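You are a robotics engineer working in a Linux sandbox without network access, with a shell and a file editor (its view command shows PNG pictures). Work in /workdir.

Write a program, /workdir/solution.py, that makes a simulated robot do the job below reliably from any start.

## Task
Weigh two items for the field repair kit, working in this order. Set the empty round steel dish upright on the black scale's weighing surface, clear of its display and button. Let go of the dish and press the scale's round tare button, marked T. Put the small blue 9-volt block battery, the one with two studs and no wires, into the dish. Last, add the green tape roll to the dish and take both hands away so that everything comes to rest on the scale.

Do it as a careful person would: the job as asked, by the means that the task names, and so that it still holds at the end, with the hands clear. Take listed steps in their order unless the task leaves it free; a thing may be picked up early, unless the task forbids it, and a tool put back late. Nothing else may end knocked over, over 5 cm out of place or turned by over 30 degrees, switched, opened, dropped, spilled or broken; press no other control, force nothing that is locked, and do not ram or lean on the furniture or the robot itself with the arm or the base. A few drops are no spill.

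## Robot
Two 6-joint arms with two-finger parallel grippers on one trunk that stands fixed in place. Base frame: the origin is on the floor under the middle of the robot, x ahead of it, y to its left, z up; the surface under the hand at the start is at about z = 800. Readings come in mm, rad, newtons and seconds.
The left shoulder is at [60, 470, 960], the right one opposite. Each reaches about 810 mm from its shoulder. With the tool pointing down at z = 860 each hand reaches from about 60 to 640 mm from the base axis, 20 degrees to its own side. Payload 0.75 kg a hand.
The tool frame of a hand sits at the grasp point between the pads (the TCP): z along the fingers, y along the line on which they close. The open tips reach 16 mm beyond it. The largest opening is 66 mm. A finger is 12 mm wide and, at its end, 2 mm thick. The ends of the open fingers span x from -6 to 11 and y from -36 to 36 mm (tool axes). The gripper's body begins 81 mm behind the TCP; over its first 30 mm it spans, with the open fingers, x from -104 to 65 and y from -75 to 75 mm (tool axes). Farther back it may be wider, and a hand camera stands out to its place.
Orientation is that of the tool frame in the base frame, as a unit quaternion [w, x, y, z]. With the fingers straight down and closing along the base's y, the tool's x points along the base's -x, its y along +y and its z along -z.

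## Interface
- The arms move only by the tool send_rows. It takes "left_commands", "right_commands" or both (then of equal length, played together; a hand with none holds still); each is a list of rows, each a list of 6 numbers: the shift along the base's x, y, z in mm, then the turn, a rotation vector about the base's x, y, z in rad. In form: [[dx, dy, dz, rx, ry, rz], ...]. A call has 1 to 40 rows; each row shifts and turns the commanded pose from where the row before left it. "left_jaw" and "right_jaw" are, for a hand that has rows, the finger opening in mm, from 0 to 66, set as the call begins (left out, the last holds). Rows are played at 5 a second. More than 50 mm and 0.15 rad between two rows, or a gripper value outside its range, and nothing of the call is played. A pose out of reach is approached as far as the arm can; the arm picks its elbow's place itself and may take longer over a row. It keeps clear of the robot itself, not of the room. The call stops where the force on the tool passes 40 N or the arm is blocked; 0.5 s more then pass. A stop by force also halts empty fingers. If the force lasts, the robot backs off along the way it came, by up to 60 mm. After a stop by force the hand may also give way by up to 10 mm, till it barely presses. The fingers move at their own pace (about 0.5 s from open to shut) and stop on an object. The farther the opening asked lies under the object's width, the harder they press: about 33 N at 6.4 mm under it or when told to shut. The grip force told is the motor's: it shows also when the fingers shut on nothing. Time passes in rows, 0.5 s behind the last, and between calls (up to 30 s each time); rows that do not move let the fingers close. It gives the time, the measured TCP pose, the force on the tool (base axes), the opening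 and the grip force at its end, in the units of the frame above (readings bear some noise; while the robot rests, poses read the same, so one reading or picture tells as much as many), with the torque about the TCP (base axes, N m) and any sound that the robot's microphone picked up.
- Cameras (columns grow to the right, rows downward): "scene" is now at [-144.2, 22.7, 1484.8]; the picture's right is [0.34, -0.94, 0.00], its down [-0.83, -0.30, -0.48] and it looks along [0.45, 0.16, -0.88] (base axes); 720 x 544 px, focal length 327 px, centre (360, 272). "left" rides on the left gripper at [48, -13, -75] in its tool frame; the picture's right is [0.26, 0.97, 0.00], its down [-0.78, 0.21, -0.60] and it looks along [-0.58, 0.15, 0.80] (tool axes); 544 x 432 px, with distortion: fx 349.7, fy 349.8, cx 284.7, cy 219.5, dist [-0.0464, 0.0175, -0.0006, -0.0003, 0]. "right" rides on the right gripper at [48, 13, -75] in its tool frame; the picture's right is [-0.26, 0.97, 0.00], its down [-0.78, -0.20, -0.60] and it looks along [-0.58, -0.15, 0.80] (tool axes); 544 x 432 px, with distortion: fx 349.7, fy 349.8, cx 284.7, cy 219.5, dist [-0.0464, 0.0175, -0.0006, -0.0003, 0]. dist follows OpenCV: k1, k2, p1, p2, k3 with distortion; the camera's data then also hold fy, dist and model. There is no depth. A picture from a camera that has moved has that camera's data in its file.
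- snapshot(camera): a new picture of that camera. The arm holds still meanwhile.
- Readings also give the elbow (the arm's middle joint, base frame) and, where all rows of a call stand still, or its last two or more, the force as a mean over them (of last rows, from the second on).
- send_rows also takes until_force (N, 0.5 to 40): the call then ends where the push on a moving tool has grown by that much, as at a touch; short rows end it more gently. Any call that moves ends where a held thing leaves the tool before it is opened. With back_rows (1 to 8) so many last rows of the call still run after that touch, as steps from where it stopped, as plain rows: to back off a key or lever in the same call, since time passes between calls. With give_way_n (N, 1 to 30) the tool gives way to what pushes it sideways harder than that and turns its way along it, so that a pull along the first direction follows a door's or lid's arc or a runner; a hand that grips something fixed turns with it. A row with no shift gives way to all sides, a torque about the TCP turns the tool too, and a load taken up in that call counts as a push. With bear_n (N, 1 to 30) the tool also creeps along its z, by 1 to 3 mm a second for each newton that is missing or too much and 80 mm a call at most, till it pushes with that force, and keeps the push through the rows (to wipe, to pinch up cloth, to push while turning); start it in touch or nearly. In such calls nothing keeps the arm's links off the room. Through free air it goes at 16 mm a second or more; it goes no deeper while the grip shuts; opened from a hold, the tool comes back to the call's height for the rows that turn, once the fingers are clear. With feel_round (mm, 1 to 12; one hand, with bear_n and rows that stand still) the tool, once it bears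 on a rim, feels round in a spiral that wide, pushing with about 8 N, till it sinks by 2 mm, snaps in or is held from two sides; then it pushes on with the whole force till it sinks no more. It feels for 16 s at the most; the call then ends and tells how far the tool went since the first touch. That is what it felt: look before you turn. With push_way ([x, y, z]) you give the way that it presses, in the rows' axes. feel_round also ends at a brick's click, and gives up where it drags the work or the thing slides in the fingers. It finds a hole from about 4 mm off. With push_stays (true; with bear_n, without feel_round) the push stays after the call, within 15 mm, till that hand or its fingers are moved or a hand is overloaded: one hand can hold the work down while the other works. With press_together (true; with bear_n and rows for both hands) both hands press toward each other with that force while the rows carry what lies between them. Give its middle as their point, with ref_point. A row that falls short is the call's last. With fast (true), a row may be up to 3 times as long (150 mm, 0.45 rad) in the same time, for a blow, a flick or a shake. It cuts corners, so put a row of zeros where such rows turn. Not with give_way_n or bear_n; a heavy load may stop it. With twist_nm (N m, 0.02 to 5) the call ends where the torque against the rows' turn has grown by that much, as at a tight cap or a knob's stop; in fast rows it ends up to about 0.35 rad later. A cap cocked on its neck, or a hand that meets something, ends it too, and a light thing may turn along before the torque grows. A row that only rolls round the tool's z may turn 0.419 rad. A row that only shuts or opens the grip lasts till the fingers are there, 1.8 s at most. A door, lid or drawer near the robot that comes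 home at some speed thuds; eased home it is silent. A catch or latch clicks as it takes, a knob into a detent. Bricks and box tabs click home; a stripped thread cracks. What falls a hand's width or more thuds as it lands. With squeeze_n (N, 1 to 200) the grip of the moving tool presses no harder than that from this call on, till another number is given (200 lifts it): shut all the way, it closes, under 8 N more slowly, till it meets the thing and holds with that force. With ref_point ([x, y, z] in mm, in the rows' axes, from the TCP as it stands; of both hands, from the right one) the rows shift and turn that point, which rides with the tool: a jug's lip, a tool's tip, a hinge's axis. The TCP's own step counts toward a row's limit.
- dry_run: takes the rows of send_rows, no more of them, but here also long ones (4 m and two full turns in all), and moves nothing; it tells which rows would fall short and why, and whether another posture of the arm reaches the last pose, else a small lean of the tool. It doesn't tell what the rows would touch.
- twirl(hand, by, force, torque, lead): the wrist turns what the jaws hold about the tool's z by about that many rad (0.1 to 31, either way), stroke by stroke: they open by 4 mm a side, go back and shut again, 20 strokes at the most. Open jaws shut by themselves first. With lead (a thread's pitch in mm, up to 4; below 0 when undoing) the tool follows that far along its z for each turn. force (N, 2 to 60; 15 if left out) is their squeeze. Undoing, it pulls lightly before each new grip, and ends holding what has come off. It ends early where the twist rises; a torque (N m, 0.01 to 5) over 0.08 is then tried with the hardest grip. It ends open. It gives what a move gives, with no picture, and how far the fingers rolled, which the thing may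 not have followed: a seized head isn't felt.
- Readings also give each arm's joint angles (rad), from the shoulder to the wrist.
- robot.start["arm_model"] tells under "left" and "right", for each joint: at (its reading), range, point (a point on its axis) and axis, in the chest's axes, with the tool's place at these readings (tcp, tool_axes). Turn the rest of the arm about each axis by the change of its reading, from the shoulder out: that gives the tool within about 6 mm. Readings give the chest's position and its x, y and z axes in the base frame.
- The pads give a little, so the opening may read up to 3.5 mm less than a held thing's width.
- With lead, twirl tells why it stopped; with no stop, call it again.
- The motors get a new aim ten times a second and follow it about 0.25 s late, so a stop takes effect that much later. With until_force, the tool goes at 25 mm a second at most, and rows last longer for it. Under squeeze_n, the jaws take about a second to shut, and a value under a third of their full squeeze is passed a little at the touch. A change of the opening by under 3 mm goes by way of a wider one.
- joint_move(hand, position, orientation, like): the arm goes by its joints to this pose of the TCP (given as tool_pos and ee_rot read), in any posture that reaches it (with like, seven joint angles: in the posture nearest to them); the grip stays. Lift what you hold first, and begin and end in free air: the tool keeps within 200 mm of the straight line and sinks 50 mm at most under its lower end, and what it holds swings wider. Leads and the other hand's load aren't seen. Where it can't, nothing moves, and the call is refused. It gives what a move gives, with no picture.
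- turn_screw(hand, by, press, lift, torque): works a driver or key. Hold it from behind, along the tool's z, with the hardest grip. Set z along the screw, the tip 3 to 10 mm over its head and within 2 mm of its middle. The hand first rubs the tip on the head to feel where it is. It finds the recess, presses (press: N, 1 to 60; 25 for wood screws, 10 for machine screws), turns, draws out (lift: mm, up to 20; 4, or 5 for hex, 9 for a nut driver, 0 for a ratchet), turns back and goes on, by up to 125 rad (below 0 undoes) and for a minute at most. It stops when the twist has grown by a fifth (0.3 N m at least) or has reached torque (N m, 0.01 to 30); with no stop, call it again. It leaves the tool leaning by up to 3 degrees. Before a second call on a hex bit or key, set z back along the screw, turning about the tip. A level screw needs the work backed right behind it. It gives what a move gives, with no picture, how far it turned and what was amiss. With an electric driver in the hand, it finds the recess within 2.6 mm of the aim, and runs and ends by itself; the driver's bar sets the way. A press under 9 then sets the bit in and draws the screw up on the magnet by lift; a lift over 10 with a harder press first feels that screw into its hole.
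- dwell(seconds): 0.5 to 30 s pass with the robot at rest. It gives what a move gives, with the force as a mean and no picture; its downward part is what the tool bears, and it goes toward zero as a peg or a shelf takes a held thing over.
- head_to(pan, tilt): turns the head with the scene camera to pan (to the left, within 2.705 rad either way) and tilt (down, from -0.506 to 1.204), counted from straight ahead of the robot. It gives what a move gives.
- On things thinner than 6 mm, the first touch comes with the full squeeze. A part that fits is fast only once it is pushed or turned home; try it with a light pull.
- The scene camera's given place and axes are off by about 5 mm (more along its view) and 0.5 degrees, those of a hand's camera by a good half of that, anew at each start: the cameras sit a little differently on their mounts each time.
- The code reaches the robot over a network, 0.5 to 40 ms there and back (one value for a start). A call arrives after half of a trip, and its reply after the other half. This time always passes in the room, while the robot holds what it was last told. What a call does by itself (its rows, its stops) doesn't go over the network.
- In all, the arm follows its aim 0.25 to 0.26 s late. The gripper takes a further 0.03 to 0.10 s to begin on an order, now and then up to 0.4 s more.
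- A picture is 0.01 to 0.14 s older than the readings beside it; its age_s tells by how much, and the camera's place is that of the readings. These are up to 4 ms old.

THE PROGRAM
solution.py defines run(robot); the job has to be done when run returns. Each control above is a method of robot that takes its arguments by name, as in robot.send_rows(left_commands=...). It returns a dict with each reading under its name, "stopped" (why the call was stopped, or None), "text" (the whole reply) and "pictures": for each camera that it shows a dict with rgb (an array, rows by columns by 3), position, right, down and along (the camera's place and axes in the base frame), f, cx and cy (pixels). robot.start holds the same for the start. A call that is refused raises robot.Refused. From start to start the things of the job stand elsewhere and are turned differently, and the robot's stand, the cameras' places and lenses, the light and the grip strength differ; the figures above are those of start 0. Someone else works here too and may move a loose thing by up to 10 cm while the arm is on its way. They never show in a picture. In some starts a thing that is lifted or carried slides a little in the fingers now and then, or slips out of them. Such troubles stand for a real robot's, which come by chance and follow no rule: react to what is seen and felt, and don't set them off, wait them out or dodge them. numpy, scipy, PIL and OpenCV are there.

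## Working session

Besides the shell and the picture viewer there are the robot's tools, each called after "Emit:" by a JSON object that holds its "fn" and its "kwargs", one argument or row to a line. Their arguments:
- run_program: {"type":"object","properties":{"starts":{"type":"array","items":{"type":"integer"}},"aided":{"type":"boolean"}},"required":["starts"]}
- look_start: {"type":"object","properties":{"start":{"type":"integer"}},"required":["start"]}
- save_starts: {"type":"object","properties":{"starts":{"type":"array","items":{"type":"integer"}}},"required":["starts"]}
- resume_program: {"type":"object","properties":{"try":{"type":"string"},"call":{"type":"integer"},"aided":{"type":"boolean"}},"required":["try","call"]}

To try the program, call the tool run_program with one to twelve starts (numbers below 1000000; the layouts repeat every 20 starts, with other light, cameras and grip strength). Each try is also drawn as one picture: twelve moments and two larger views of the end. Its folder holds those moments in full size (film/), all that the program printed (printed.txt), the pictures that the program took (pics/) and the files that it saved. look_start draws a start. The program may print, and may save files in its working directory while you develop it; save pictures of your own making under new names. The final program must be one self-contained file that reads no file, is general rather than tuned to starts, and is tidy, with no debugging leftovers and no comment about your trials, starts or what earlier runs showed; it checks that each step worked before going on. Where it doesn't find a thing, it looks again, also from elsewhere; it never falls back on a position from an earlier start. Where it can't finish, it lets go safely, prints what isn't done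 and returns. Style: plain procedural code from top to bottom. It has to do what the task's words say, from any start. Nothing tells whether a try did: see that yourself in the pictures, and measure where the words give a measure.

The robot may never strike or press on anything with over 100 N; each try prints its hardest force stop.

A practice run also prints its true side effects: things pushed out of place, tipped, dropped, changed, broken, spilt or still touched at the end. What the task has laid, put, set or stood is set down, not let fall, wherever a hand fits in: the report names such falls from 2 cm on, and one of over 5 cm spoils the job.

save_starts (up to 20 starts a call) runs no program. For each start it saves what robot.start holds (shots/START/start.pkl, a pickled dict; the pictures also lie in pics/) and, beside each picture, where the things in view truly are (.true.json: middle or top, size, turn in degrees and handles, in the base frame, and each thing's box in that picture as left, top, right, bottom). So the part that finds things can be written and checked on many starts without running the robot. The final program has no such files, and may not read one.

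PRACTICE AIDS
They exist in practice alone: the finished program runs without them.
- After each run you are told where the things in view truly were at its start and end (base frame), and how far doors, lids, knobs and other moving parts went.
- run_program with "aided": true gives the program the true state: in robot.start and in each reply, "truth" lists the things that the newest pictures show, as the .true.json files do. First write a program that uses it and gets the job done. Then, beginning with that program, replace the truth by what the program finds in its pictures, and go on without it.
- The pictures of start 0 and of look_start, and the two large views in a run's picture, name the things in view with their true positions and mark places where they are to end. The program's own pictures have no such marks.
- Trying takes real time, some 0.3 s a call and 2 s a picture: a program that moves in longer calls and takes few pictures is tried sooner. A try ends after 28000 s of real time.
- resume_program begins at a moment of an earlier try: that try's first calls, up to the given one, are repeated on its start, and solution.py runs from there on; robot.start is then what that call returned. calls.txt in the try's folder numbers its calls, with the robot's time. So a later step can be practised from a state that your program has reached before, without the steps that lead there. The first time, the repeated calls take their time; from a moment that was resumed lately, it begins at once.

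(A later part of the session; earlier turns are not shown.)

```bash
cd /workdir; cat dev/p1_*.py dev/p2_*.py
```

```text
"""Weigh a block battery and a tape roll in a steel dish on a tared scale.

The scene camera finds the things, and the hand cameras measure them from close by, by fitting
their known outlines. Each such look also tells how far that hand is from where its motors say.
Lengths are in mm and angles in rad. A pose is a pair (position, rotation matrix).
"""
from itertools import islice, product
from types import SimpleNamespace

import cv2
import numpy as np
from scipy.ndimage import map_coordinates
from scipy.spatial.transform import Rotation

BENCH = 800.0
UP = np.array([0.0, 0.0, 1.0])
HANDS = ("left", "right")
SHOULDER = {"left": np.array([60.0, 470.0, 960.0]), "right": np.array([60.0, -470.0, 960.0])}
DOWN = np.diag([-1.0, 1.0, -1.0])
WRIST, REACH = 200.0, 580.0
TIP, OPEN = 17.6, 66.0
TRAVEL, CLEARANCE = 915.0, 20.0
PARKING = np.array([[300.0, 560.0, 1030.0], [430.0, 330.0, 1080.0]])

# Half sizes, and places in a thing's own frame, which sits at its middle.
HALF = {"scale": (110.0, 85.0, 9.0), "dish": (75.0, 75.0, 21.0),
        "battery": (13.1, 8.6, 22.5), "tape": (30.9, 30.9, 9.5)}
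PAN, BUTTON = np.array([18.0, 0.0, 9.0]), np.array([-86.0, -55.0, 12.0])
DISPLAY, DISPLAY_HALF = np.array([-86.0, 0.0, 9.5]), (12.5, 31.0)
DISH_FOOT, DISH_FLOOR = 66.0, 13.5
DISH_WALL = (66.0, 72.5), (-7.5, 21.0)
DISH_PINCH, DISH_FLARE = np.array([0.0, -66.2, 0.0]), 0.31
TAPE_HOLE, TAPE_CORE = 17.0, 20.6
SEATS = {"battery": (38,), "tape": (14, 23)}

# Where a thing shows best in the left tool's frame, and how far a fit may shift and turn it.
LOOKOUT = {"scale": (-120, 30, 245), "dish": (-65, 20, 180), "battery": (-25, 15, 130), "tape": (-25, 15, 130)}
SPREAD = {"scale": (20, 20, 8, 0.04, 0.04, 0.1), "dish": (20, 20, 3, 0.015, 0.015, 1e-5),
          "battery": (20, 20, 0.01, 1e-5, 1e-5, 0.1), "tape": (20, 20, 2, 0.004, 0.004, 1e-5)}
SLIDING = (20, 20, 0.01, 1e-5, 1e-5, 1e-5)
CLOSE_SPREAD = {**SPREAD, "scale": (20, 20, 3, 0.01, 0.01, 0.015), "dish": SLIDING}
HEAD_AIMS = ((0.2, 0.95), (0.65, 0.9), (-0.3, 0.9))
GREY, GREEN, GREEN_HUE, BLUE_HUE, RED_HUE = range(5)

STEPS = {"dish": "set the dish on the scale", "tare": "tare the scale",
         "battery": "put the battery into the dish", "tape": "add the tape roll"}


class Trouble(Exception):
    """A step did not go as it should."""


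# ---------------------------------------------------------------- geometry

def turn(vector):
    return Rotation.from_rotvec(vector).as_matrix()


def turn_of(matrix):
    return Rotation.from_matrix(matrix).as_rotvec()


def unit(vector):
    return vector / (np.linalg.norm(vector, axis=-1, keepdims=True) + 1e-12)


def apart(one, other):
    """The level distance between places."""
    return np.linalg.norm((one - other)[..., :2], axis=-1)


def yawed(angle):
    return turn(np.multiply.outer(angle, UP))


def wrap(angle):
    return (angle + np.pi) % (2 * np.pi) - np.pi


def azimuth(vector):
    return np.arctan2(vector[..., 1], vector[..., 0])


def chain(outer, inner):
    return outer[0] + outer[1] @ inner[0], outer[1] @ inner[1]


def inverse(pose):
    return -pose[1].T @ pose[0], pose[1].T


def apply(pose, points):
    return points @ pose[1].T + pose[0]


def raised(pose, height):
    return pose[0] + height * UP, pose[1]


def circle(radius, z):
    angles = np.linspace(0, 2 * np.pi, 72, endpoint=False)
    return np.c_[radius * np.cos(angles), radius * np.sin(angles), np.full(72, z)]


def rectangle(half, corner, z):
    points = circle(corner, z)
    points[:, :2] += np.where(points[:, :2] >= 0, 1, -1) * (np.array(half[:2]) - corner)
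    return points


def new_thing(kind, pose, half=None):
    return SimpleNamespace(kind=kind, pose=pose, half=np.array(HALF[kind] if half is None else half))


def moved(thing, pose):
    return new_thing(thing.kind, pose, thing.half)


def top_of(thing):
    return thing.pose[0][2] + thing.half[2]


def faces(thing):
    """The edges of a thing's top and bottom faces, in its own frame."""
    half = thing.half
    if thing.kind == "dish":
        return circle(half[0], half[2] - 1), circle(DISH_FOOT, 2 - half[2])
    if thing.kind == "tape":
        return circle(half[0], half[2]), circle(half[0], -half[2])
    corner = 20.0 if thing.kind == "scale" else 2.5
    return rectangle(half, corner, half[2]), rectangle(half, corner, -half[2])


def body(thing):
    return apply(thing.pose, np.vstack(faces(thing)))


def finger(side, opening, back=(0, 8, 16, 26, 36, 48, 70)):
    """Points on a finger in the tool frame: its four edges, at these distances back from the tip."""
    back = np.array(back, float)
    spans = (-2.15 - 0.36 * back, 7.5 + 0.2 * back + 0.4 * np.maximum(back - 36, 0))
    depths = (0.1 * back, 2.7 + 0.433 * np.minimum(back, 52))
    return np.array([np.c_[x, side * (opening / 2 + y), TIP - back] for x, y in product(spans, depths)])


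# ---------------------------------------------------------------- pictures

def make_view(picture):
    """A picture with its camera, its signals (GREY to RED_HUE) and the part that is free to use."""
    rgb = cv2.GaussianBlur(picture["rgb"].astype(np.float32), (0, 0), 0.6)
    pale = rgb[rgb.sum(2) >= np.median(rgb.sum(2))]
    tint = np.median((pale + 1) / (pale.mean(1, keepdims=True) + 1), axis=0)
    red, green, blue = np.moveaxis(rgb / tint, 2, 0)
    grey = (red + green + blue) / 3
    light = cv2.GaussianBlur(grey, (0, 0), 6) + 12
    hues = np.array([(green - np.maximum(red, blue)) / (green + 10),
                     np.minimum(blue - red, 4 * (green - red)) / (blue + 10) * 0.6,
                     (red - np.maximum(green, blue)) / (red + 20)]).clip(0, 0.25) * 4
    axes = np.array([picture["right"], picture["down"], picture["along"]], float).T
    return SimpleNamespace(
        pose=(np.array(picture["position"], float), turn(turn_of(axes))),
        focal=np.array([picture["f"], picture.get("fy", picture["f"])]),
        centre=np.array([picture["cx"], picture["cy"]]),
        bend=np.array(picture.get("dist", np.zeros(5)), float),
        signals=np.array([grey, 2 * green - red - blue, *(hues * light)]),
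        light=light,
        free=np.pad(np.ones(np.subtract(grey.shape, 8), np.uint8), 4))


def project(view, points):
    local = apply(inverse(view.pose), points)
    x, y = np.moveaxis(local[..., :2] / np.maximum(local[..., 2:], 1.0), -1, 0)
    k1, k2, p1, p2 = view.bend[:4]
    r2 = np.minimum(x * x + y * y, 2.0)
    gain = 1 + k1 * r2 + k2 * r2 * r2
    bent = np.stack([x * gain + 2 * p1 * x * y + p2 * (r2 + 2 * x * x),
                     y * gain + 2 * p2 * x * y + p1 * (r2 + 2 * y * y)], -1)
    return view.centre + view.focal * bent


def sample(image, pixels):
    return map_coordinates(image, [pixels[..., 1], pixels[..., 0]], order=1, mode="nearest")


def silhouette(view, points, margin):
    """The pixels that a convex body covers, and a margin round them."""
    ahead = points[apply(inverse(view.pose), points)[:, 2] > 3]
    mask = np.zeros_like(view.free)
    if len(ahead) > 2:
        hull = cv2.convexHull(np.clip(project(view, ahead), -4000, 4000).astype(np.int32))
        cv2.fillConvexPoly(mask, hull, 1)
        cv2.polylines(mask, [hull], True, 1, 2 * margin + 1)
    return mask


def hidden(view, bodies):
    """The view without the parts that these convex bodies cover."""
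    free = view.free.copy()
    for points in bodies:
        free[silhouette(view, points, 8) > 0] = 0
    return SimpleNamespace(**{**vars(view), "free": free})


def contours(thing, eye):
    """Convex point sets whose outlines show: (points, signal, sign of its fall outward or 0, count)."""
    top, bottom = faces(thing)
    whole = np.vstack([top, bottom])
    near = np.linalg.norm(eye) < 450
    if thing.kind == "scale":
        plate = np.vstack([top, top - 4 * UP])
        return [(plate, GREY, -1, 110), (rectangle(DISPLAY_HALF, 0.5, 0) + DISPLAY, GREY, 1, 50)]
    if thing.kind == "dish":
        return [(top, GREY, 0, 140)] if near else [(top, GREY, 0, 50), (whole, GREY, 0, 30)]
    if thing.kind == "tape":
        z = np.copysign(thing.half[2], eye[2])
        outer, signal = (circle(thing.half[0], z), GREEN) if near else (whole, GREEN_HUE)
        return [(outer, signal, 1, 60), (circle(TAPE_CORE, z), signal, -1, 50)]
    return [(whole, BLUE_HUE, 1, 80 if near else 40)]


def trace(view, thing):
    """Points along a thing's outlines as a view shows them, with their outward normals in the picture."""
    eye = apply(inverse(thing.pose), view.pose[0])
    ahead = unit(-eye)
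    across = unit(np.cross(ahead, [0.6, 0.8, 0.01]))
    frame = np.array([across, np.cross(ahead, across), ahead])
    parts = []
    for points, signal, sign, count in contours(thing, eye):
        rays = (points - eye) @ frame.T
        flat = 1000 * rays[:, :2] / np.maximum(rays[:, 2:], 1.0)
        loop = cv2.convexHull(flat.astype(np.float32), returnPoints=False)[:, 0]
        loop = np.r_[loop, loop[0]]
        length = np.r_[0, np.cumsum(np.linalg.norm(np.diff(flat[loop], axis=0), axis=1))]
        stops = (np.arange(count) + np.array([[0.3], [0.5]])) * length[-1] / count
        here, further = np.stack([np.interp(stops, length, axis) for axis in points[loop].T], -1)
        parts.append((here, further, np.full(len(here), signal), np.full(len(here), sign)))
    here, further, signal, sign = (np.concatenate(part) for part in zip(*parts))
    here, further = apply(thing.pose, here), apply(thing.pose, further)
    tangent = unit(project(view, further) - project(view, here))
    return SimpleNamespace(points=here, normals=tangent[:, ::-1] * [1, -1], signal=signal, sign=sign)


def slopes(view, blur):
    """The gradients of a view's signals, relative to the light there."""
    soft = np.array([cv2.GaussianBlur(signal, (0, 0), blur) for signal in view.signals])
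    return np.stack(np.gradient(soft, axis=(2, 1)), -1) * (2.5 * blur / view.light[..., None])


def match(view, gradients, outline, shifts):
    """How well the picture shows an outline at each of these shifts, 1 at best."""
    scores = []
    for block in np.array_split(shifts, len(shifts) // 2000 + 1):
        pixels = np.rint(project(view, outline.points + block[:, None])).astype(int)
        u, v = np.moveaxis(np.clip(pixels, 0, np.subtract(view.free.shape[::-1], 1)), -1, 0)
        slope = gradients[outline.signal, v, u]
        fall = -(slope[..., 0] * outline.normals[:, 0] + slope[..., 1] * outline.normals[:, 1])
        power = slope[..., 0] ** 2 + slope[..., 1] ** 2
        either = (2 * fall ** 2 - power) / (power + 0.08 ** 2)
        worth = np.where(outline.sign == 0, either, outline.sign * fall ** 3 / (power + 0.2 ** 2) ** 1.5)
        free = view.free[v, u]
        scores.append((worth * free).sum(1) / (0.8 * free.sum(1) + 0.2 * len(outline.sign)))
    return np.concatenate(scores)


def find_edges(view, outline, window):
    """For each outline point, the nearest clear edge along its normal and the trust it deserves."""
    pixels = project(view, outline.points)
    steps = np.arange(-window - 1, window + 1.01, 0.25)
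    lines = pixels[:, None] + steps[:, None] * outline.normals[:, None]
    values = np.zeros(lines.shape[:2])
    for signal in np.unique(outline.signal):
        values[outline.signal == signal] = sample(view.signals[signal], lines[outline.signal == signal])
    fall = (values[:, :-8] - values[:, 8:]) / sample(view.light, pixels)[:, None]
    strength = np.where(outline.sign[:, None] == 0, np.abs(fall), fall * outline.sign[:, None])
    best = np.argmax(strength * np.exp(-0.3 * (steps[4:-4] / window) ** 2), axis=1)
    rows = np.arange(len(best))
    trust = np.clip((strength[rows, best] - 0.03) / np.where(outline.sign == 0, 0.07, 0.15), 0, 1)
    trust *= (best > 0) & (best < strength.shape[1] - 1)
    shown = sample(view.free, pixels) > 0.5
    return lines[rows, best + 4], trust * shown, shown


def shifted(pose, change):
    return pose[0] + change[:3], turn(change[3:]) @ pose[1]


def fit(view, trace_at, pose, spread, start, windows):
    """Draw an outline onto the picture's edges. Its pose may change by about `spread`."""
    change, spread = np.r_[start, 0.0, 0.0, 0.0], np.array(spread, float)
    for window in windows:
        outline = trace_at(shifted(pose, change))
        edges, trust, shown = find_edges(view, outline, window)
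        local = apply(inverse(shifted(pose, change)), outline.points)

        def misses(trial):
            pixels = project(view, apply(shifted(pose, trial), local))
            return ((pixels - edges) * outline.normals).sum(1)

        for _ in range(3):
            miss = misses(change)
            slope = np.array([misses(change + step) - miss for step in 1e-4 * np.eye(6)]).T * 1e4
            weight = trust / (1 + (miss / (0.3 * window)) ** 2)
            stiffness = slope.T @ (slope * weight[:, None]) + np.diag(spread ** -2.0)
            change -= np.linalg.solve(stiffness, slope.T @ (weight * miss) + change / spread ** 2)
    quality = (trust * (np.abs(misses(change)) < 0.65 * windows[-1])).sum() / max(shown.sum(), 1)
    return SimpleNamespace(pose=shifted(pose, change), shown=shown.mean(), quality=quality)


def grid(reach, step, heights=(0.0,)):
    line = np.arange(-reach, reach + 0.01, step)
    return np.array(list(product(line, line, heights)))


def sight(view, guesses, shifts, spread, blur=2.5, windows=(6, 4, 3, 2, 2)):
    """The guess that the picture shows best at one of these shifts, fitted to the picture."""
    gradients = slopes(view, blur)
    scores = np.array([match(view, gradients, trace(view, guess), shifts) for guess in guesses])
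    which, where = np.unravel_index(scores.argmax(), scores.shape)
    guess = guesses[which]
    result = fit(view, lambda pose: trace(view, moved(guess, pose)), guess.pose, spread, shifts[where], windows)
    seen = moved(guess, result.pose)
    seen.guess, seen.score, seen.shown, seen.quality = guess, scores.max(), result.shown, result.quality
    return seen


def trace_fingers(view, tool, opening):
    """The outlines of the two fingertips, as their own hand's camera sees them."""
    points, normals = [], []
    for side in (-1, 1):
        edges = finger(side, opening, np.linspace(0, 30, 16))
        middle = project(view, apply(tool, edges[:, 8].mean(0)))
        for line in (edges[0, 1:], edges[3, 1:], np.linspace(edges[0, 0], edges[2, 0], 12)[2:-2]):
            pixels = project(view, apply(tool, line))
            normal = unit(pixels[-1] - pixels[0])[::-1] * [1, -1]
            normals += [normal * np.sign(normal @ (pixels[0] - middle))] * len(line)
            points += list(apply(tool, line))
    return SimpleNamespace(points=np.array(points), normals=np.array(normals),
                           signal=np.full(len(points), GREY), sign=np.full(len(points), -1))


def has_wires(view, thing):
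    """Whether a red lead ends near a thing, as it does at the battery packs."""
    around = silhouette(view, thing.pose[0] + circle(115, -thing.half[2]), 0) & view.free
    return (view.signals[RED_HUE] > 0.85 * view.light)[around > 0].sum() >= 2


def digit_count(view, scale):
    """How many digits the scale's display shows, told from the width of its text."""
    depth, width = np.subtract(DISPLAY_HALF, 2)
    x, y = np.meshgrid(np.arange(-depth, depth, 0.25), np.arange(-width, width, 0.25), indexing="ij")
    pixels = project(view, apply(scale.pose, DISPLAY + np.stack([x, y, 0 * x], -1)))
    grey = sample(view.signals[GREY], pixels) + 1
    ink = 1 - grey / cv2.morphologyEx(grey, cv2.MORPH_CLOSE, np.ones((29, 29), np.uint8))
    columns = y[0, (ink > 0.55 * np.percentile(ink, 98)).sum(0) > 8]
    if sample(view.free, pixels).mean() < 0.9 or len(columns) < 20:
        raise Trouble("the display cannot be read")
    return round((np.ptp(columns) - 18.5) / 11)
```

```bash
cd /workdir; cat dev/p3_*.py dev/p4_*.py
```

```text
# ---------------------------------------------------------------- finding things from the head

def on_plane(view, pixels, height):
    rays = np.c_[(pixels - view.centre) / view.focal, np.ones(len(pixels))] @ view.pose[1].T
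    return view.pose[0] + rays * ((height - view.pose[0][2]) / rays[:, 2:])


def in_range(points):
    return (np.minimum(*(apart(points, shoulder) for shoulder in SHOULDER.values())) < 760) & (points[..., 0] > 150)


def beyond_scale(things, points):
    """The level steps from the scale's edge out to these points; zero for points over the scale."""
    scale = things["scale"]
    local = apply(inverse(scale.pose), points)
    return ((local - np.clip(local, -scale.half, scale.half)) * [1, 1, 0]) @ scale.pose[1].T


def support(things, kind, points):
    """The height of what a thing of this kind would rest on at these points."""
    heights = np.full(len(points), BENCH)
    if kind != "scale":
        heights[~beyond_scale(things, points).any(1)] = top_of(things["scale"])
    if kind in SEATS and "dish" in things:
        dish = things["dish"]
        heights[apart(points, dish.pose[0]) < DISH_FOOT] = dish.pose[0][2] - dish.half[2] + DISH_FLOOR
    return heights


def postures(things, kind, place):
    """The ways in which a loose thing can rest at this place: level, or propped on the scale's edge."""
    a, b, c = HALF[kind]
    foot = np.r_[place[:2], support(things, kind, place[None])]
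    if kind == "battery":
        return [new_thing(kind, (foot + half[2] * UP, yawed(yaw)), half)
                for half in ((a, b, c), (c, a, b), (c, b, a)) for yaw in np.arange(12) * np.pi / 12]
    radius, away = DISH_FOOT if kind == "dish" else a, beyond_scale(things, foot)
    ways = [new_thing(kind, (foot + c * UP, np.eye(3)))]
    if 0 < np.linalg.norm(away) < radius:
        tilt = np.arctan2(top_of(things["scale"]) - BENCH, radius + np.linalg.norm(away))
        axes = turn(tilt * unit(np.cross(UP, away)))
        ways.append(new_thing(kind, (foot + (c * np.cos(tilt) + radius * np.sin(tilt)) * UP, axes)))
    return ways


def ring_places(view, things):
    """The few places where the picture looks most like the dish."""
    places = grid(1200, 5)
    places = places[in_range(places)]
    places[:, 2] = support(things, "dish", places) + HALF["dish"][2]
    middle = places.mean(0)
    scores = match(view, slopes(view, 1.2), trace(view, new_thing("dish", (middle, np.eye(3)))), places - middle)
    peaks = []
    for _ in range(5):
        peaks.append(places[scores.argmax()])
        scores[apart(places, peaks[-1]) < 25] = -1
    return peaks


def patch_places(view, things, kind):
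    """The places of patches that could be the scale's display, the battery or the tape."""
    if kind == "scale":
        grey = view.signals[GREY]
        ground = cv2.morphologyEx(grey, cv2.MORPH_OPEN, np.ones((17, 17), np.uint8))
        mask = (grey > 2 * ground + 10) & (ground < 0.4 * np.percentile(grey, 80))
        core, sizes = mask, (500, 2500)
    else:
        hue = view.signals[BLUE_HUE if kind == "battery" else GREEN_HUE] / view.light
        mask = cv2.morphologyEx((hue > 0.48).astype(np.uint8), cv2.MORPH_CLOSE, np.ones((5, 5), np.uint8))
        core, sizes = hue > 0.66, (100, 3200) if kind == "battery" else (200, 5000)
    count, labels, stats, middles = cv2.connectedComponentsWithStats(mask.astype(np.uint8))
    cored = np.bincount(labels[core], minlength=count) > 2
    places = on_plane(view, middles, support(things, kind, on_plane(view, middles, BENCH + 30))[:, None] + 18)
    depths = apply(inverse(view.pose), places)[:, 2]
    areas = stats[:, cv2.CC_STAT_AREA] * (depths / view.focal[0]) ** 2
    return places[cored & in_range(places) & (depths > 0) & (areas > sizes[0]) & (areas < sizes[1])]


def search(view, things, kind):
    """The best match for a thing in a picture of the scene camera, not far from where it last was."""
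    least, reach = {"scale": (0.5, 9), "dish": (0.6, 9), "battery": (0.3, 18), "tape": (0.3, 21)}[kind]
    best, best_merit = None, 0.0
    for place in ring_places(view, things) if kind == "dish" else patch_places(view, things, kind):
        if kind in things and apart(place, things[kind].pose[0]) > 250:
            continue
        if kind == "scale":
            guesses = [new_thing(kind, (place - axes @ DISPLAY, axes)) for axes in yawed(np.arange(72) * np.pi / 36)]
        else:
            guesses = postures(things, kind, place)
        seen = sight(view, guesses, grid(reach, 2.25), (20, 20, 1e-3, 1e-5, 1e-5, 0.1), 1.2, (2, 2, 2))
        merit = seen.score
        if kind in SEATS:
            merit -= apart(seen.pose[0], things.get(kind, things["dish"]).pose[0]) / 2000
        if kind == "battery" and has_wires(view, seen):
            merit -= 0.3
        if seen.score > least and merit > best_merit:
            best, best_merit = seen, merit
    return best


def is_bare(view, points):
    """Whether the picture shows plain, pale bench at these points."""
    pixels = project(view, points)
    grey = sample(view.signals[GREY], pixels)
    colour = max(sample(view.signals[hue] / view.light, pixels).max() for hue in (GREEN_HUE, BLUE_HUE, RED_HUE))
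    return (sample(view.free, pixels).min() > 0.5 and colour < 0.5
            and grey.min() > max(0.4 * grey.max(), 0.22 * np.percentile(view.signals[GREY], 85)))


# ---------------------------------------------------------------- moving the arms

def side_of(hand):
    return np.sign(SHOULDER[hand][1])


def wrist_offset(hand, pose):
    return pose[0] - WRIST * pose[1][..., 2] - SHOULDER[hand]


def attitude(hand, pose):
    """How a tool pose leans from straight down, and how far it is rolled from the arm's heading."""
    along = pose[1][..., 2]
    lean = unit(np.cross(along, UP)) * np.arccos(np.clip(-along[..., 2:], -1, 1))
    yaw = azimuth((turn(-lean) @ pose[1] @ DOWN)[..., 0])
    return lean, wrap(yaw - azimuth(wrist_offset(hand, pose)))


def tool_at(hand, place):
    """The pose with the fingers straight down and the wrist not rolled."""
    return place, yawed(azimuth(place - SHOULDER[hand])) @ DOWN


def read_pose(job, hand):
    w, x, y, z = job.reading[hand + "_ee_rot"]
    return np.array(job.reading[hand + "_tool_pos"], float), Rotation.from_quat([x, y, z, w]).as_matrix()


def arm_plane(hand, pose):
    return yawed(azimuth(wrist_offset(hand, pose)))


def corrected(job, hand, pose, way=1):
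    """The true pose for a pose of the motors; with way -1, the other way round."""
    arm = job.arms[hand]
    return pose[0] + way * arm.shift, turn(way * arm_plane(hand, pose) @ arm.twist) @ pose[1]


def tool_pose(job, hand):
    return corrected(job, hand, read_pose(job, hand))


def jaw_width(job, hand):
    return job.reading[hand + "_gripper_width"]


def send(job, hand, rows, **options):
    """Play rows on one hand. Anything that stops them, but an awaited touch, is trouble."""
    arm = job.arms[hand]
    for first in range(0, len(rows), 40):
        try:
            job.reading = job.robot.send_rows(**{hand + "_commands": rows[first:first + 40]}, **options)
        except job.robot.Refused as refusal:
            raise Trouble(f"a move was refused: {refusal}")
        if arm.held:
            job.things[arm.held] = moved(job.things[arm.held], chain(tool_pose(job, hand), inverse(arm.hold)))
        if job.reading["stopped"] and "until_force" not in options:
            raise Trouble(job.reading["stopped"])


def set_jaw(job, hand, opening):
    if abs(jaw_width(job, hand) - opening) > 1:
        send(job, hand, [[0.0] * 6] * 4, **{hand + "_jaw": float(opening)})


def within_reach(job, hand, pose, pivot=None):
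    """The pose, leaned about the pivot (or the TCP) no more than it takes for the arm to reach it."""
    for _ in range(15):
        offset = wrist_offset(hand, corrected(job, hand, pose, -1))
        excess = np.clip(np.linalg.norm(offset, axis=-1, keepdims=True) - REACH - 8, 0, 40)
        lean = turn(excess / 500 * unit(np.cross(offset, UP)))
        pose = pose[0] if pivot is None else pivot + lean @ (pose[0] - pivot), lean @ pose[1]
    return pose


def route(job, hand, goal, count):
    """Tool poses along a straight line to a goal, with the wrist rolling the way that it can."""
    ends = []
    for pose in (tool_pose(job, hand), goal):
        lean, roll = attitude(hand, pose)
        yaw = azimuth(wrist_offset(hand, pose)) + roll
        ends.append(np.r_[pose[0], yawed(-yaw) @ lean, yaw])
    steps = np.linspace(*ends, count + 1)
    return within_reach(job, hand, (steps[:, :3], yawed(steps[:, 6]) @ turn(steps[:, 3:6]) @ DOWN))


def rows_to(job, hand, goal, pace):
    """The rows from the tool's pose to a goal, each of `pace` mm at most."""
    def rows(count):
        places, axes = corrected(job, hand, route(job, hand, goal, count), -1)
        return np.c_[np.diff(places, axis=0), turn_of(axes[1:] @ np.swapaxes(axes[:-1], 1, 2))]

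    shift, sweep = 40 * np.linalg.norm(rows(40).reshape(40, 2, 3), axis=2).max(0)
    return rows(int(max(shift / pace, sweep / min(pace / 150, 0.13))) + 1).tolist()


def miss(job, hand, goal):
    tool = tool_pose(job, hand)
    return max(np.linalg.norm(goal[0] - tool[0]), 60 * np.linalg.norm(turn_of(goal[1] @ tool[1].T)))


def move(job, hand, goal, slack=6.0, pace=None):
    """Go straight to a pose, then make up for the joints' friction till within `slack` of it."""
    goal, pace = within_reach(job, hand, goal), pace or (16 if job.arms[hand].held else 36)
    for _ in range(5):
        before = miss(job, hand, goal)
        if before < slack:
            return
        send(job, hand, rows_to(job, hand, goal, pace))
        if miss(job, hand, goal) > max(0.8 * before, 30) or job.reading[hand + "_force"][2] > 18:
            raise Trouble(f"the {hand} arm is held up")


def at_height(pose, height):
    return raised(pose, height - pose[0][2])


def rise(job, hand, height, slack=8.0):
    tool = tool_pose(job, hand)
    if tool[0][2] < height:
        move(job, hand, at_height(tool, height), slack)


def park(job, hand, spot=PARKING[0]):
    """Take an empty hand up and out to its own side, clear of the work and of the head's view."""
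    rise(job, hand, TRAVEL)
    move(job, hand, tool_at(hand, spot * [1, side_of(hand), 1]), slack=30)
    set_jaw(job, hand, OPEN)


def travel(job, hand, goal):
    """Take an empty hand to a pose by way of a height that is clear of all things."""
    park(job, HANDS[hand == "left"])
    rise(job, hand, TRAVEL)
    if goal[0][2] < TRAVEL:
        move(job, hand, at_height(goal, TRAVEL), slack=15)
    move(job, hand, goal, slack=10)
```

```bash
cd /workdir; cat dev/p5_*.py dev/p6_*.py
```

```text
# ---------------------------------------------------------------- planning

def gaps(thing, points):
    """How far points are from a thing; for the dish, from its wall."""
    x, y, z = np.moveaxis(apply(inverse(thing.pose), points), -1, 0)
    half = thing.half
    if thing.kind == "dish":
        sideways = np.abs(np.hypot(x, y) - np.interp(z, DISH_WALL[1], DISH_WALL[0])) - 2
    elif thing.kind == "tape":
        sideways = np.hypot(x, y) - half[0]
    else:
        sideways = np.maximum(np.abs(x) - half[0], np.abs(y) - half[1])
    return np.maximum(sideways, np.abs(z) - half[2])


def room(points, obstacles):
    """The least gap between a set of points (or each of several sets) and the obstacles."""
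    return np.min([gaps(thing, points).min(-1) for thing in obstacles] + [np.full(points.shape[:-2], 99.0)], 0)


def swept(poses, points):
    """A body's points at each of these poses."""
    return points @ np.swapaxes(poses[1], 1, 2) + poses[0][:, None]


def crowding(poses, points, obstacles, wanted):
    """A cost for each of these poses of a body, by how far its room falls short of what is wanted."""
    gap = room(swept(poses, points), obstacles)
    return np.where(gap < 1, np.inf, (np.maximum(wanted - gap, 0) / 5) ** 2)


def gripper(hand, opening):
    """Points on the fingers, their rail, the camera and the gripper's body, in the tool frame."""
    def plate(xs, ys, z):
        return np.array(list(product(np.linspace(*xs), np.linspace(*ys), [z])))

    camera = -13 * side_of(hand)
    return np.vstack([finger(side, opening, np.arange(0, 71, 7)).reshape(-1, 3) for side in (-1, 1)]
                     + [plate((-25, 25, 3), (-75, 75, 9), -70), plate((-104, 65, 9), (-75, 75, 8), -81),
                        plate((36, 62, 3), (camera - 14, camera + 14, 3), -64)])


def strain(job, hand, tools):
    """A cost for each of these tool poses, by how far the arm stretches and the wrist rolls above it."""
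    offset = wrist_offset(hand, corrected(job, hand, raised(tools, 40), -1))
    reach, roll = np.linalg.norm(offset, axis=1), attitude(hand, tools)[1]
    possible = (reach < REACH) & (np.linalg.norm(offset[:, :2], axis=1) > 150) & (np.abs(roll) < 2.6)
    return np.where(possible, (np.maximum(reach - 520, 0) / 40) ** 2 + 0.3 * roll ** 2, np.inf)


def grips(thing):
    """The ways to hold a thing: the tool's pose in its frame, and the openings before, in and after the hold."""
    half = thing.half
    if thing.kind == "dish":
        holds = [(DISH_PINCH, turn([DISH_FLARE, 0, 0]), (40, 4, 40))]
    elif thing.kind == "tape":
        width = half[0] - TAPE_HOLE
        holds = [([0, width / 2 - half[0], 3.5 - half[2]], np.eye(3), (36, width, 28))]
    else:
        holds = [([0, 0, max(half[2] - 26, 3.5 - half[2])], yawed(yaw), (width + 32, width, width + 14))
                 for yaw, width in ((0, 2 * half[1]), (np.pi / 2, 2 * half[0])) if width < 30]
    ways = []
    for (tips, axes, openings), side, tilt in product(holds, (0, np.pi), np.radians(range(-30, 31, 6))):
        axes = axes @ yawed(side) @ turn([0, tilt, 0]) @ DOWN
        place = tips - axes @ [2.7, 0, TIP] + 4.8 * abs(tilt) * UP
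        ways.append(SimpleNamespace(pose=(place, axes), before=openings[0], width=openings[1], after=openings[2],
                                    cost=(tilt / 0.25) ** 2 + openings[1] / 30))
    return sorted(ways, key=lambda way: way.cost)


def spots_at(places, axes=np.eye(3), count=24):
    """Poses for a thing at these places, turned about its own z in equal steps, each with a cost."""
    turns = axes @ yawed(np.arange(count) * 2 * np.pi / count)
    return SimpleNamespace(poses=(np.repeat(places, count, 0), np.tile(turns, (len(places), 1, 1))),
                           costs=np.zeros(len(places) * count))


def others(job, kind):
    return [thing for name, thing in job.things.items() if name != kind]


def pan_middle(job):
    return apply(job.things["scale"].pose, PAN)


def on_pan(job, tolerance):
    return apart(job.things["dish"].pose[0], pan_middle(job)) < tolerance


def in_dish(job, kind):
    return (kind in SEATS and {kind, "dish"} <= set(job.things)
            and apart(job.things[kind].pose[0], job.things["dish"].pose[0]) < DISH_FOOT)


def final_spots(job, kind):
    """Where a thing may end: the dish amid the pan, the others round the middle of the dish's floor."""
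    thing, dish = job.things[kind], job.things["dish"]
    if kind == "dish":
        return spots_at([pan_middle(job) + thing.half[2] * UP])
    height = DISH_FLOOR - dish.half[2] + thing.half[2]
    spots = spots_at(dish.pose[0] + np.vstack([circle(radius, height)[::6] for radius in SEATS[kind]]))
    inside = [other for other in others(job, kind) if in_dish(job, other.kind)]
    outline = np.vstack(faces(thing))[::2]
    spots.costs += crowding(spots.poses, outline, inside, 16) + crowding(spots.poses, outline, [dish], 9)
    return spots


def relay_spots(job, kind):
    """The free places beside the scale that both hands reach most easily."""
    feet = grid(300, 20, [BENCH - job.things["scale"].pose[0][2]])
    feet = apply(job.things["scale"].pose, feet[np.abs(feet[:, 0]) < 101])
    stretch = np.max([apart(feet, shoulder) for shoulder in SHOULDER.values()], axis=0)
    thing = job.things[kind]
    patch = np.vstack([circle(share * (thing.half[0] + 25), 0) for share in (0.1, 0.4, 0.7, 1)])
    free = (foot for foot in feet[np.argsort(stretch)]
            if room(foot + patch + 15 * UP, others(job, kind)) > 12 and is_bare(job.scene, foot + patch))
    return spots_at(np.reshape(list(islice(free, 2)), (-1, 3)) + thing.half[2] * UP)


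def cheapest(job, hand, kind, hold, opening, spots, limit=np.inf):
    """The cost and the pose of the spot that suits the hand best, with a thing in this hold."""
    tools = chain(spots.poses, hold)
    costs = spots.costs + strain(job, hand, tools) if len(spots.costs) else spots.costs
    fair = costs < limit
    if not fair.any():
        return np.inf, None
    foot = spots.poses[0][0, 2] - job.things[kind].half[2]
    obstacles = [thing for thing in others(job, kind) if top_of(thing) > foot + 8]
    costs[fair] += crowding((tools[0][fair], tools[1][fair]), gripper(hand, opening), obstacles, 16)
    best = np.where(fair, costs, np.inf).argmin()
    return costs[best], (spots.poses[0][best], spots.poses[1][best])


def plan(job, hands, kind, find_spots):
    """The hand, the grip and the tool's pose that suit best to take a thing to one of its spots."""
    thing, spots, best = job.things[kind], find_spots(job, kind), SimpleNamespace(cost=np.inf)
    sources = spots_at([thing.pose[0]], thing.pose[1], 2 if kind == "battery" else 24)
    for grip, hand in product(grips(thing), hands):
        limit = best.cost - grip.cost
        taking, source = cheapest(job, hand, kind, grip.pose, grip.before, sources, limit)
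        if taking < limit:
            leaving, spot = cheapest(job, hand, kind, grip.pose, grip.after, spots, limit - taking)
            if taking + leaving < limit:
                best = SimpleNamespace(cost=grip.cost + taking + leaving, hand=hand, grip=grip, spot=spot,
                                       tool=chain(source, grip.pose), find_spots=find_spots)
    return best


def choose_way(job, kind):
    """The plan to take a thing to its place, or first to where the other hand gets at it, if that is easier."""
    direct, relay = plan(job, HANDS, kind, final_spots), plan(job, HANDS, kind, relay_spots)
    if relay.cost < direct.cost:
        later = SimpleNamespace(arms=job.arms, things={**job.things, kind: moved(job.things[kind], relay.spot)})
        if relay.cost + plan(later, HANDS, kind, final_spots).cost + 2.5 < direct.cost:
            return relay
    return direct


# ---------------------------------------------------------------- measuring from the hands

def find_mount(arm, view, opening):
    """Tell from the open fingertips where a camera sits; `view` is given in its tool's frame."""
    origin, shifts = (np.zeros(3), np.eye(3)), grid(8, 1, range(-8, 9, 2))
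    start = shifts[match(view, slopes(view, 2.5), trace_fingers(view, origin, opening), shifts).argmax()]
    tips = fit(view, lambda pose: trace_fingers(view, pose, opening), origin,
               (4, 4, 4, 1e-5, 1e-5, 1e-5), start, (6, 4, 3, 2))
    if tips.quality > max(arm.mount_quality, 0.75):
        arm.mount, arm.mount_quality = (view.pose[0] - tips.pose[0], view.pose[1]), tips.quality


def hand_view(job, hand):
    """A new picture from a hand's camera, without the fingers."""
    arm, opening, tool = job.arms[hand], jaw_width(job, hand), tool_pose(job, hand)
    view = make_view(job.robot.snapshot(camera=hand)["pictures"][hand])
    view.pose = chain(inverse(read_pose(job, hand)), view.pose)
    arm.mount = arm.mount or view.pose
    if arm.mount_quality < 0.9 and opening > OPEN - 3:
        find_mount(arm, view, opening)
    view.pose = chain(tool, arm.mount)
    return hidden(view, [apply(tool, finger(side, opening).reshape(-1, 3)) for side in (-1, 1)])


def clear_view(job, view, kind):
    """The view without the things that stand in front of this one."""
    taller = [thing for thing in others(job, kind) if top_of(thing) > top_of(job.things[kind]) + 3]
    return hidden(view, [body(thing) for thing in taller if thing.kind != "dish" or not in_dish(job, kind)])


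def measure(job, view, guesses, reach, spread):
    """Fit a thing to a hand's view, within reach of the guesses."""
    kind = guesses[0].kind
    step, windows = (2.5, (6, 4, 3, 2, 2)) if reach > 15 else (1.25, (8, 6, 4, 3, 3))
    shifts = grid(reach, step, np.unique(np.round([-spread[2], 0, spread[2]])))
    seen = sight(clear_view(job, view, kind), guesses, shifts, spread, windows=windows)
    if seen.shown < 0.15 or seen.quality < 0.45:
        raise Trouble(f"the {kind} is not where it was")
    return seen


def look(job, hand, kind, close=False):
    """Measure a resting thing. Its height and level, which are known, correct the arm's readings.

    The scale, and the dish on it, are landmarks: their place corrects the readings as well."""
    arm, thing, view = job.arms[hand], job.things[kind], hand_view(job, hand)
    if close:
        seen = measure(job, view, [thing], 10, CLOSE_SPREAD[kind])
    elif kind == "scale":
        guesses = [moved(thing, (thing.pose[0], yawed(yaw) @ thing.pose[1])) for yaw in (-0.08, 0, 0.08)]
        seen = measure(job, view, guesses, 40, SPREAD[kind])
    else:
        seen = measure(job, view, postures(job.things, kind, thing.pose[0]), 35, SPREAD[kind])
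    rest, tool = (thing if kind == "scale" else seen.guess).pose, tool_pose(job, hand)
    if rest[1][2, 2] < 0.999:
        job.things[kind] = moved(seen, seen.pose)
        return view
    twist = turn_of(rest[1] @ seen.pose[1].T) if kind == "scale" else np.cross(seen.pose[1][:, 2], rest[1][:, 2])
    place = tool[0] + turn(twist) @ (seen.pose[0] - tool[0])
    shift = rest[0] - place
    if kind != "scale" and not (kind == "dish" and on_pan(job, 30)):
        shift[:2] = 0
    arm.shift, arm.twist = arm.shift + shift, arm.twist + arm_plane(hand, tool).T @ twist
    job.things[kind] = moved(seen, (place + shift, turn(twist) @ seen.pose[1]))
    view.pose = chain(tool_pose(job, hand), arm.mount)
    return view


def go_look(job, hand, kind, middle, axes):
    """Take a hand, turned about like this, to where a thing at `middle` shows whole and clear of the fingers."""
    place = middle - axes @ np.multiply(LOOKOUT[kind], [1, side_of(hand), 1])
    travel(job, hand, within_reach(job, hand, (place, axes), middle))


def view_scale(job, hand):
    """Look down along the scale with an empty hand, which sets that arm's readings right."""
    middle, axes = job.things["scale"].pose
    go_look(job, hand, "scale", middle, yawed(azimuth(axes[:, 0]) - 0.25 * side_of(hand)) @ DOWN)
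    view = look(job, hand, "scale")
    job.checked = hand
    return view


def view_contents(job, view):
    """Measure the dish on the scale, and what shows in it."""
    dish = job.things["dish"]
    height = top_of(job.things["scale"]) + dish.half[2]
    seen = measure(job, view, [moved(dish, at_height((dish.pose[0], np.eye(3)), height))], 25, SPREAD["dish"])
    dish = job.things["dish"] = moved(dish, at_height((seen.pose[0], np.eye(3)), height))
    for kind in SEATS:
        if in_dish(job, kind):
            shifts = grid(55, 2.5)
            seen = sight(clear_view(job, view, kind), postures(job.things, kind, dish.pose[0]),
                         shifts[apart(shifts, 0) < 56], SPREAD["battery"])
            if seen.score > 0.38:
                job.things[kind] = moved(seen, seen.pose)


def check_hold(job, hand):
    """See that a thing is still held. For the dish, measure how its rim sits in the fingers."""
    arm = job.arms[hand]
    if not holds(job, hand):
        raise Trouble(f"the {arm.held} is not in the fingers")
    if arm.held == "dish":
        seen = sight(hand_view(job, hand), [job.things["dish"]], grid(8, 1), (6, 6) + SLIDING[2:],
                     windows=(10, 8, 6, 4, 3, 2))
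        if seen.shown > 0.08 and seen.quality > 0.7:
            arm.hold = chain(inverse(seen.pose), tool_pose(job, hand))


def holds(job, hand):
    """Whether the fingers stand as wide apart as the thing that they should hold."""
    width = job.arms[hand].grip.width
    return max(width - 4, 1.2) < jaw_width(job, hand) < width + 3


def check_dish(job, hand):
    """With a thing in the hand above the dish, see that the dish still stands there."""
    dish, view = job.things["dish"], hand_view(job, hand)
    seen = sight(hidden(view, [body(job.things[job.arms[hand].held])]), [dish], grid(20, 2.5), SLIDING)
    if seen.shown > 0.12 and (seen.quality < 0.5 or apart(seen.pose[0], dish.pose[0]) > 16):
        raise Trouble("the dish is not where it was")


def bench_views(job):
    """Pictures of the bench, one by one: from the head with the hands parked, then from the hands."""
    for spot, (pan, tilt) in product(PARKING, HEAD_AIMS):
        for hand in HANDS:
            park(job, hand, spot)
            if job.arms[hand].mount_quality < 0.9:
                hand_view(job, hand)
        job.reading = job.robot.head_to(pan=pan, tilt=tilt)
        job.scene = make_view(job.robot.snapshot(camera="scene")["pictures"]["scene"])
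        yield job.scene
    for hand, x, y in product(HANDS, (360, 520), (50, 250)):
        go_look(job, hand, "scale", np.array([x, y * side_of(hand), BENCH]), DOWN)
        yield hand_view(job, hand)


def survey(job):
    """Find all things. One that was put into the dish may be hidden there, unless the scale says no."""
    missing, job.checked = list(HALF), None
    for view in bench_views(job):
        for kind in list(missing):
            seen = search(view, job.things, kind)
            if seen:
                job.things[kind] = moved(seen, seen.pose)
                missing.remove(kind)
            elif kind not in SEATS:
                break
        lost = [kind for kind in missing if job.unloaded or not in_dish(job, kind)]
        if not lost:
            return
    raise Trouble(f"the {lost[0]} is nowhere to be seen")
```

```bash
cd /workdir; cat dev/p7_*.py dev/debug.py
```

```text
# ---------------------------------------------------------------- the steps

def feasible(way, kind):
    if way.cost == np.inf:
        raise Trouble(f"there is no way to grasp the {kind} and put it down")
    return way


def pick(job, kind, way):
    """Measure a thing from ever nearer till it stays put, take hold of it and lift it a little."""
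    hand, arm = way.hand, job.arms[way.hand]
    go_look(job, hand, kind, job.things[kind].pose[0], way.tool[1])
    look(job, hand, kind)
    way = feasible(plan(job, [hand], kind, way.find_spots), kind)
    hold = chain(inverse(job.things[kind].pose), way.tool)
    tops = [top_of(job.things[name]) for name in ([kind, "dish"] if in_dish(job, kind) else [kind])]
    hover = max(tops) + TIP + 14
    move(job, hand, at_height(way.tool, hover + 35), slack=10)
    set_jaw(job, hand, way.grip.before)
    for _ in range(5):
        before = job.things[kind].pose
        move(job, hand, at_height(chain(before, hold), hover), slack=4)
        look(job, hand, kind, close=True)
        if apart(job.things[kind].pose[0], before[0]) < 3:
            break
    else:
        raise Trouble(f"the {kind} does not stay put")
    grasp = chain(job.things[kind].pose, hold)
    move(job, hand, at_height(grasp, hover - 5), slack=2.5, pace=10)
    move(job, hand, raised(grasp, 6), slack=4, pace=10)
    move(job, hand, grasp, slack=2, pace=10)
    set_jaw(job, hand, 0)
    arm.grip, arm.origin = way.grip, tool_pose(job, hand)
    if not holds(job, hand):
        set_jaw(job, hand, way.grip.before)
        raise Trouble(f"the fingers missed the {kind}")
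    arm.held, arm.hold = kind, chain(inverse(job.things[kind].pose), arm.origin)
    move(job, hand, raised(grasp, CLEARANCE), pace=8)


def carry(job, hand, goal):
    """Bring a held thing to above a pose of the tool, just high enough to clear what lies on the way."""
    arm, thing = job.arms[hand], job.things[job.arms[hand].held]
    points = np.vstack([apply(inverse(arm.hold), np.vstack(faces(thing))), gripper(hand, jaw_width(job, hand))])
    clearance = CLEARANCE + 0.08 * thing.half[0]
    start = tool_pose(job, hand)
    places, axes = route(job, hand, goal, 24)
    height = start[0][2]
    for leg in [slice(0, 13), slice(12, 25)] if apart(start[0], goal[0]) > 260 else [slice(0, 25)]:
        cloud = swept((places[leg] * [1, 1, 0], axes[leg]), points).reshape(-1, 3)
        height = max(height, BENCH + clearance - cloud[:, 2].min())
        while room(cloud + height * UP, others(job, thing.kind)) < clearance:
            height += 2
        rise(job, hand, height, slack=5)
        move(job, hand, at_height((places[leg][-1], axes[leg][-1]), height), slack=5)


def let_go(job, hand, floor):
    """Lower a held thing till it rests, with the tool no lower than `floor`, and open the fingers."""
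    arm = job.arms[hand]
    for _ in range(12):
        height = tool_pose(job, hand)[0][2]
        send(job, hand, [[0.0] * 6] * 8, bear_n=3, push_way=[0, 0, -1])
        if not floor < tool_pose(job, hand)[0][2] < height - 2:
            break
    arm.held = None
    set_jaw(job, hand, arm.grip.after)
    rise(job, hand, TRAVEL)


def set_down(job, hand, goal):
    move(job, hand, at_height(goal, tool_pose(job, hand)[0][2]), slack=2.5)
    move(job, hand, raised(goal, 10), slack=3.5, pace=8)
    let_go(job, hand, goal[0][2] - 6)


def bring(job, kind):
    """Take a thing to its place, or to a place on the way from which the other hand goes on."""
    way = feasible(choose_way(job, kind), kind)
    hand, arm = way.hand, job.arms[way.hand]
    if job.checked != hand:
        view_scale(job, hand)
    pick(job, kind, way)
    job.unloaded = False
    cost, spot = cheapest(job, hand, kind, arm.hold, arm.grip.after, way.find_spots(job, kind))
    if cost == np.inf:
        raise Trouble(f"there is no room for the {kind}")
    carry(job, hand, chain(spot, arm.hold))
    check_hold(job, hand)
    if in_dish(job, kind):
        check_dish(job, hand)
    set_down(job, hand, chain(spot, arm.hold))


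def press_tare(job):
    """Press the button with the shut fingertips, a little harder each time."""
    hand, button = job.checked, apply(job.things["scale"].pose, BUTTON)
    axes = tool_at(hand, button)[1]
    touch = button - axes @ [2.7, 0, TIP], axes
    move(job, hand, raised(touch, 90), slack=10)
    move(job, hand, raised(touch, 45), slack=4)
    look(job, hand, "scale", close=True)
    set_jaw(job, hand, 0)
    move(job, hand, raised(touch, 10), slack=2, pace=8)
    send(job, hand, [[0.0, 0.0, -2.5, 0.0, 0.0, 0.0]] * 10, until_force=min(8 + 4 * job.presses, 20))
    job.presses += 1


def next_step(job):
    """Look at how things stand, and name the first step that is not done, or None."""
    survey(job)
    if not on_pan(job, 30):
        return "dish"
    button = apply(job.things["scale"].pose, BUTTON)
    view = view_scale(job, min(HANDS, key=lambda hand: apart(button, SHOULDER[hand])))
    view_contents(job, view)
    job.unloaded = digit_count(view, job.things["scale"]) == 1
    if not on_pan(job, 18 if job.tared else 10):
        return "dish"
    job.tared = job.tared or (job.presses > 0 and job.unloaded)
    if not job.tared:
        return "tare"
    if in_dish(job, "battery") and job.unloaded:
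        raise Trouble("the scale shows no weight for the battery")
    if in_dish(job, "battery") and in_dish(job, "tape"):
        return None
    if in_dish(job, "battery") and final_spots(job, "tape").costs.min() < 6:
        return "tape"
    return "battery"


def recover(job):
    """After trouble, put back a thing that is still held, or else set it down where it is."""
    for hand, arm in job.arms.items():
        if not arm.held:
            continue
        try:
            send(job, hand, [[0.0] * 6] * 3)
            if jaw_width(job, hand) > 1.2:
                carry(job, hand, arm.origin)
                set_down(job, hand, arm.origin)
        except Trouble as trouble:
            print(f"While putting the {arm.held} back: {trouble}")
        if arm.held and jaw_width(job, hand) > 1.2:
            let_go(job, hand, BENCH)
        arm.held = None


def run(robot):
    arms = {hand: SimpleNamespace(shift=np.zeros(3), twist=np.zeros(3), mount=None, mount_quality=0.0,
                                  held=None, hold=None, grip=None, origin=None) for hand in HANDS}
    job = SimpleNamespace(robot=robot, reading=robot.start, arms=arms, things={}, scene=None,
                          checked=None, presses=0, tared=False, unloaded=False)
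    step, tries = "dish", dict.fromkeys(STEPS, 0)
    while step and tries[step] < 8:
        try:
            recover(job)
            step = next_step(job)
            if step == "tare":
                press_tare(job)
            elif step:
                bring(job, step)
        except Trouble as trouble:
            print(f"Trying again, as {trouble}.")
        if step:
            tries[step] += 1
    try:
        recover(job)
        for hand in HANDS:
            park(job, hand)
    except Trouble as trouble:
        print(f"The hands are not clear, as {trouble}.")
    if step:
        print("Not done:", "; ".join(list(STEPS.values())[list(STEPS).index(step):]))


# ================= development hooks
import pickle, traceback, time as _time
np.set_printoptions(suppress=True, precision=1, linewidth=200)
_D = SimpleNamespace(n=0, log=[], rgb=None, truth=None, calls=0, job=None, last=None)
_NAMES = {'scale': 'parts scale', 'dish': 'parts dish', 'battery': 'block battery', 'tape': 'insulating tape'}
import builtins as _b
_F = open('debug.txt', 'w') if __name__ != 'solution' else None
def _p(*a): _b.print(*a, file=_F, flush=True)
def print(*a): _b.print(*a); _p('PRINT', *a)
class _Robot:
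    def __init__(s, r): s.r = r; s.start = r.start; s.Refused = r.Refused
    def __getattr__(s, name):
        f = getattr(s.r, name)
        def g(**kw):
            out = f(**kw); _D.calls += 1
            if 'truth' in out: _D.truth = {t['name']: t for t in out['truth']}
            if name == 'snapshot': _D.rgb = out['pictures'][kw['camera']]['rgb']; _D.cam = kw['camera']; _D.piccall = _D.calls
            elif name == 'send_rows':
                h = 'left' if 'left_commands' in kw else 'right'; rows = np.array(kw[h + '_commands'])
                ex = {k: v for k, v in kw.items() if 'commands' not in k}
                prev = _D.last or s.start
                _p(f"  #{_D.calls} t{out['time_s']:.1f} {h[0]} n{len(rows)} d{rows[:, :3].sum(0)} got{np.subtract(out[h + '_tool_pos'], prev[h + '_tool_pos'])} p{out[h + '_tool_pos']} F{out[h + '_force']} w{out[h + '_gripper_width']} g{out[h + '_grip_force']} {ex or ''} {out['stopped'] or ''}", [l for l in out['text'].split('\n') if 'sound' in l.lower() or 'heard' in l.lower()] or '')
            if name != 'snapshot': _D.last = out
            _D.log.append((_D.calls, name, kw, {k: v for k, v in out.items() if k != 'pictures'}))
            return out
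        return g
_sight = sight
def sight(view, guesses, shifts, spread, *a, **k):
    seen = _sight(view, guesses, shifts, spread, *a, **k)
    if view.free.shape[1] < 700:
        _D.n += 1; tr = ''
        t = (_D.truth or {}).get(_NAMES[seen.kind])
        if t: tr = f" true {t['centre']} tilt {t['tilt']} err{seen.pose[0] - t['centre']}"
        _p(f"SEE {_D.n} #{_D.piccall} {_D.cam} {seen.kind} p{seen.pose[0]} d{seen.pose[0] - seen.guess.pose[0]} r{np.degrees(turn_of(seen.pose[1] @ seen.guess.pose[1].T))} half{seen.half} s{seen.score:.2f} q{seen.quality:.2f} v{seen.shown:.2f}{tr}")
        im = _D.rgb.copy(); im[..., 2] = np.where(view.free > 0, im[..., 2], im[..., 2] // 2 + 50)
        for th, col in ((seen.guess, (255, 255, 0)), (seen, (255, 0, 0))):
            for u in project(view, trace(view, th).points):
                if abs(u).max() < 2000: cv2.circle(im, tuple(np.round(u).astype(int).tolist()), 1, col, -1)
        cv2.imwrite(f'see{_D.n:03d}_{seen.kind}.jpg', im[..., ::-1])
        _D.log.append((_D.piccall, 'sight', dict(cam=_D.cam, pose=view.pose, free=np.packbits(view.free), guesses=[vars(g) for g in guesses], shifts=shifts, spread=spread, a=a, k=k, n=_D.n), dict(pose=seen.pose, half=seen.half, truth=t)))
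    return seen
def _announce(name):
    f = globals()[name]
    def g(job, *a, **k):
        _D.job = job
        _p(f'{name.upper()}', *[x if isinstance(x, (str, list, int, float)) else '.' for x in a])
        out = f(job, *a, **k)
        if name == 'look':
            arm = job.arms[a[0]]; _p('   arm shift', arm.shift, 'twist', np.degrees(arm.twist), 'mount', arm.mount[0], '%.2f' % arm.mount_quality)
        if name == 'survey':
            tr = lambda k: (_D.truth or {}).get(_NAMES[k])
            _p('   scene', *[f"{k[:2]}{t.pose[0].round().astype(int)}" + (f"e{(t.pose[0] - tr(k)['centre']).round().astype(int)}" if tr(k) else '') + ('' if t.half[2] == HALF[k][2] else 'lying') + f"s{_D.sc.get(k, 0):.2f}" for k, t in job.things.items()])
        if name == 'next_step': _p('STEP', out, 't', job.reading['time_s'])
        if name == 'choose_way' and out.cost < np.inf: _p('WAY', a[0], out.hand, out.find_spots.__name__, f'c{out.cost:.1f} lean{np.degrees(np.linalg.norm(attitude(out.hand, out.tool)[0])):.0f}', out.spot[0].round())
        if name == 'let_go':
            t = (_D.truth or {})
        return out
    globals()[name] = g
for _n in ('survey', 'pick', 'set_down', 'carry', 'press_tare', 'view_scale', 'look', 'check_hold', 'check_dish', 'bring', 'next_step', 'choose_way', 'let_go'):
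    if _n in globals(): _announce(_n)
_D.sc = {}
_search = search
def search(view, things, kind):
    out = _search(view, things, kind); _D.sc[kind] = out.score if out else -1
    return out
_gc = digit_count
def digit_count(view, scale):
    out = _gc(view, scale); _p('GLYPHS', out); return out
_run = run
def run(robot):
    t0 = _time.process_time()
    if 'truth' in robot.start: _D.truth = {t['name']: t for t in robot.start['truth']}
    try: _run(_Robot(robot))
    except Exception: print(traceback.format_exc())
    pickle.dump(_D.log, open('log.pkl', 'wb'))
    print(f'END calls {_D.calls} cpu {_time.process_time() - t0:.0f}')
```

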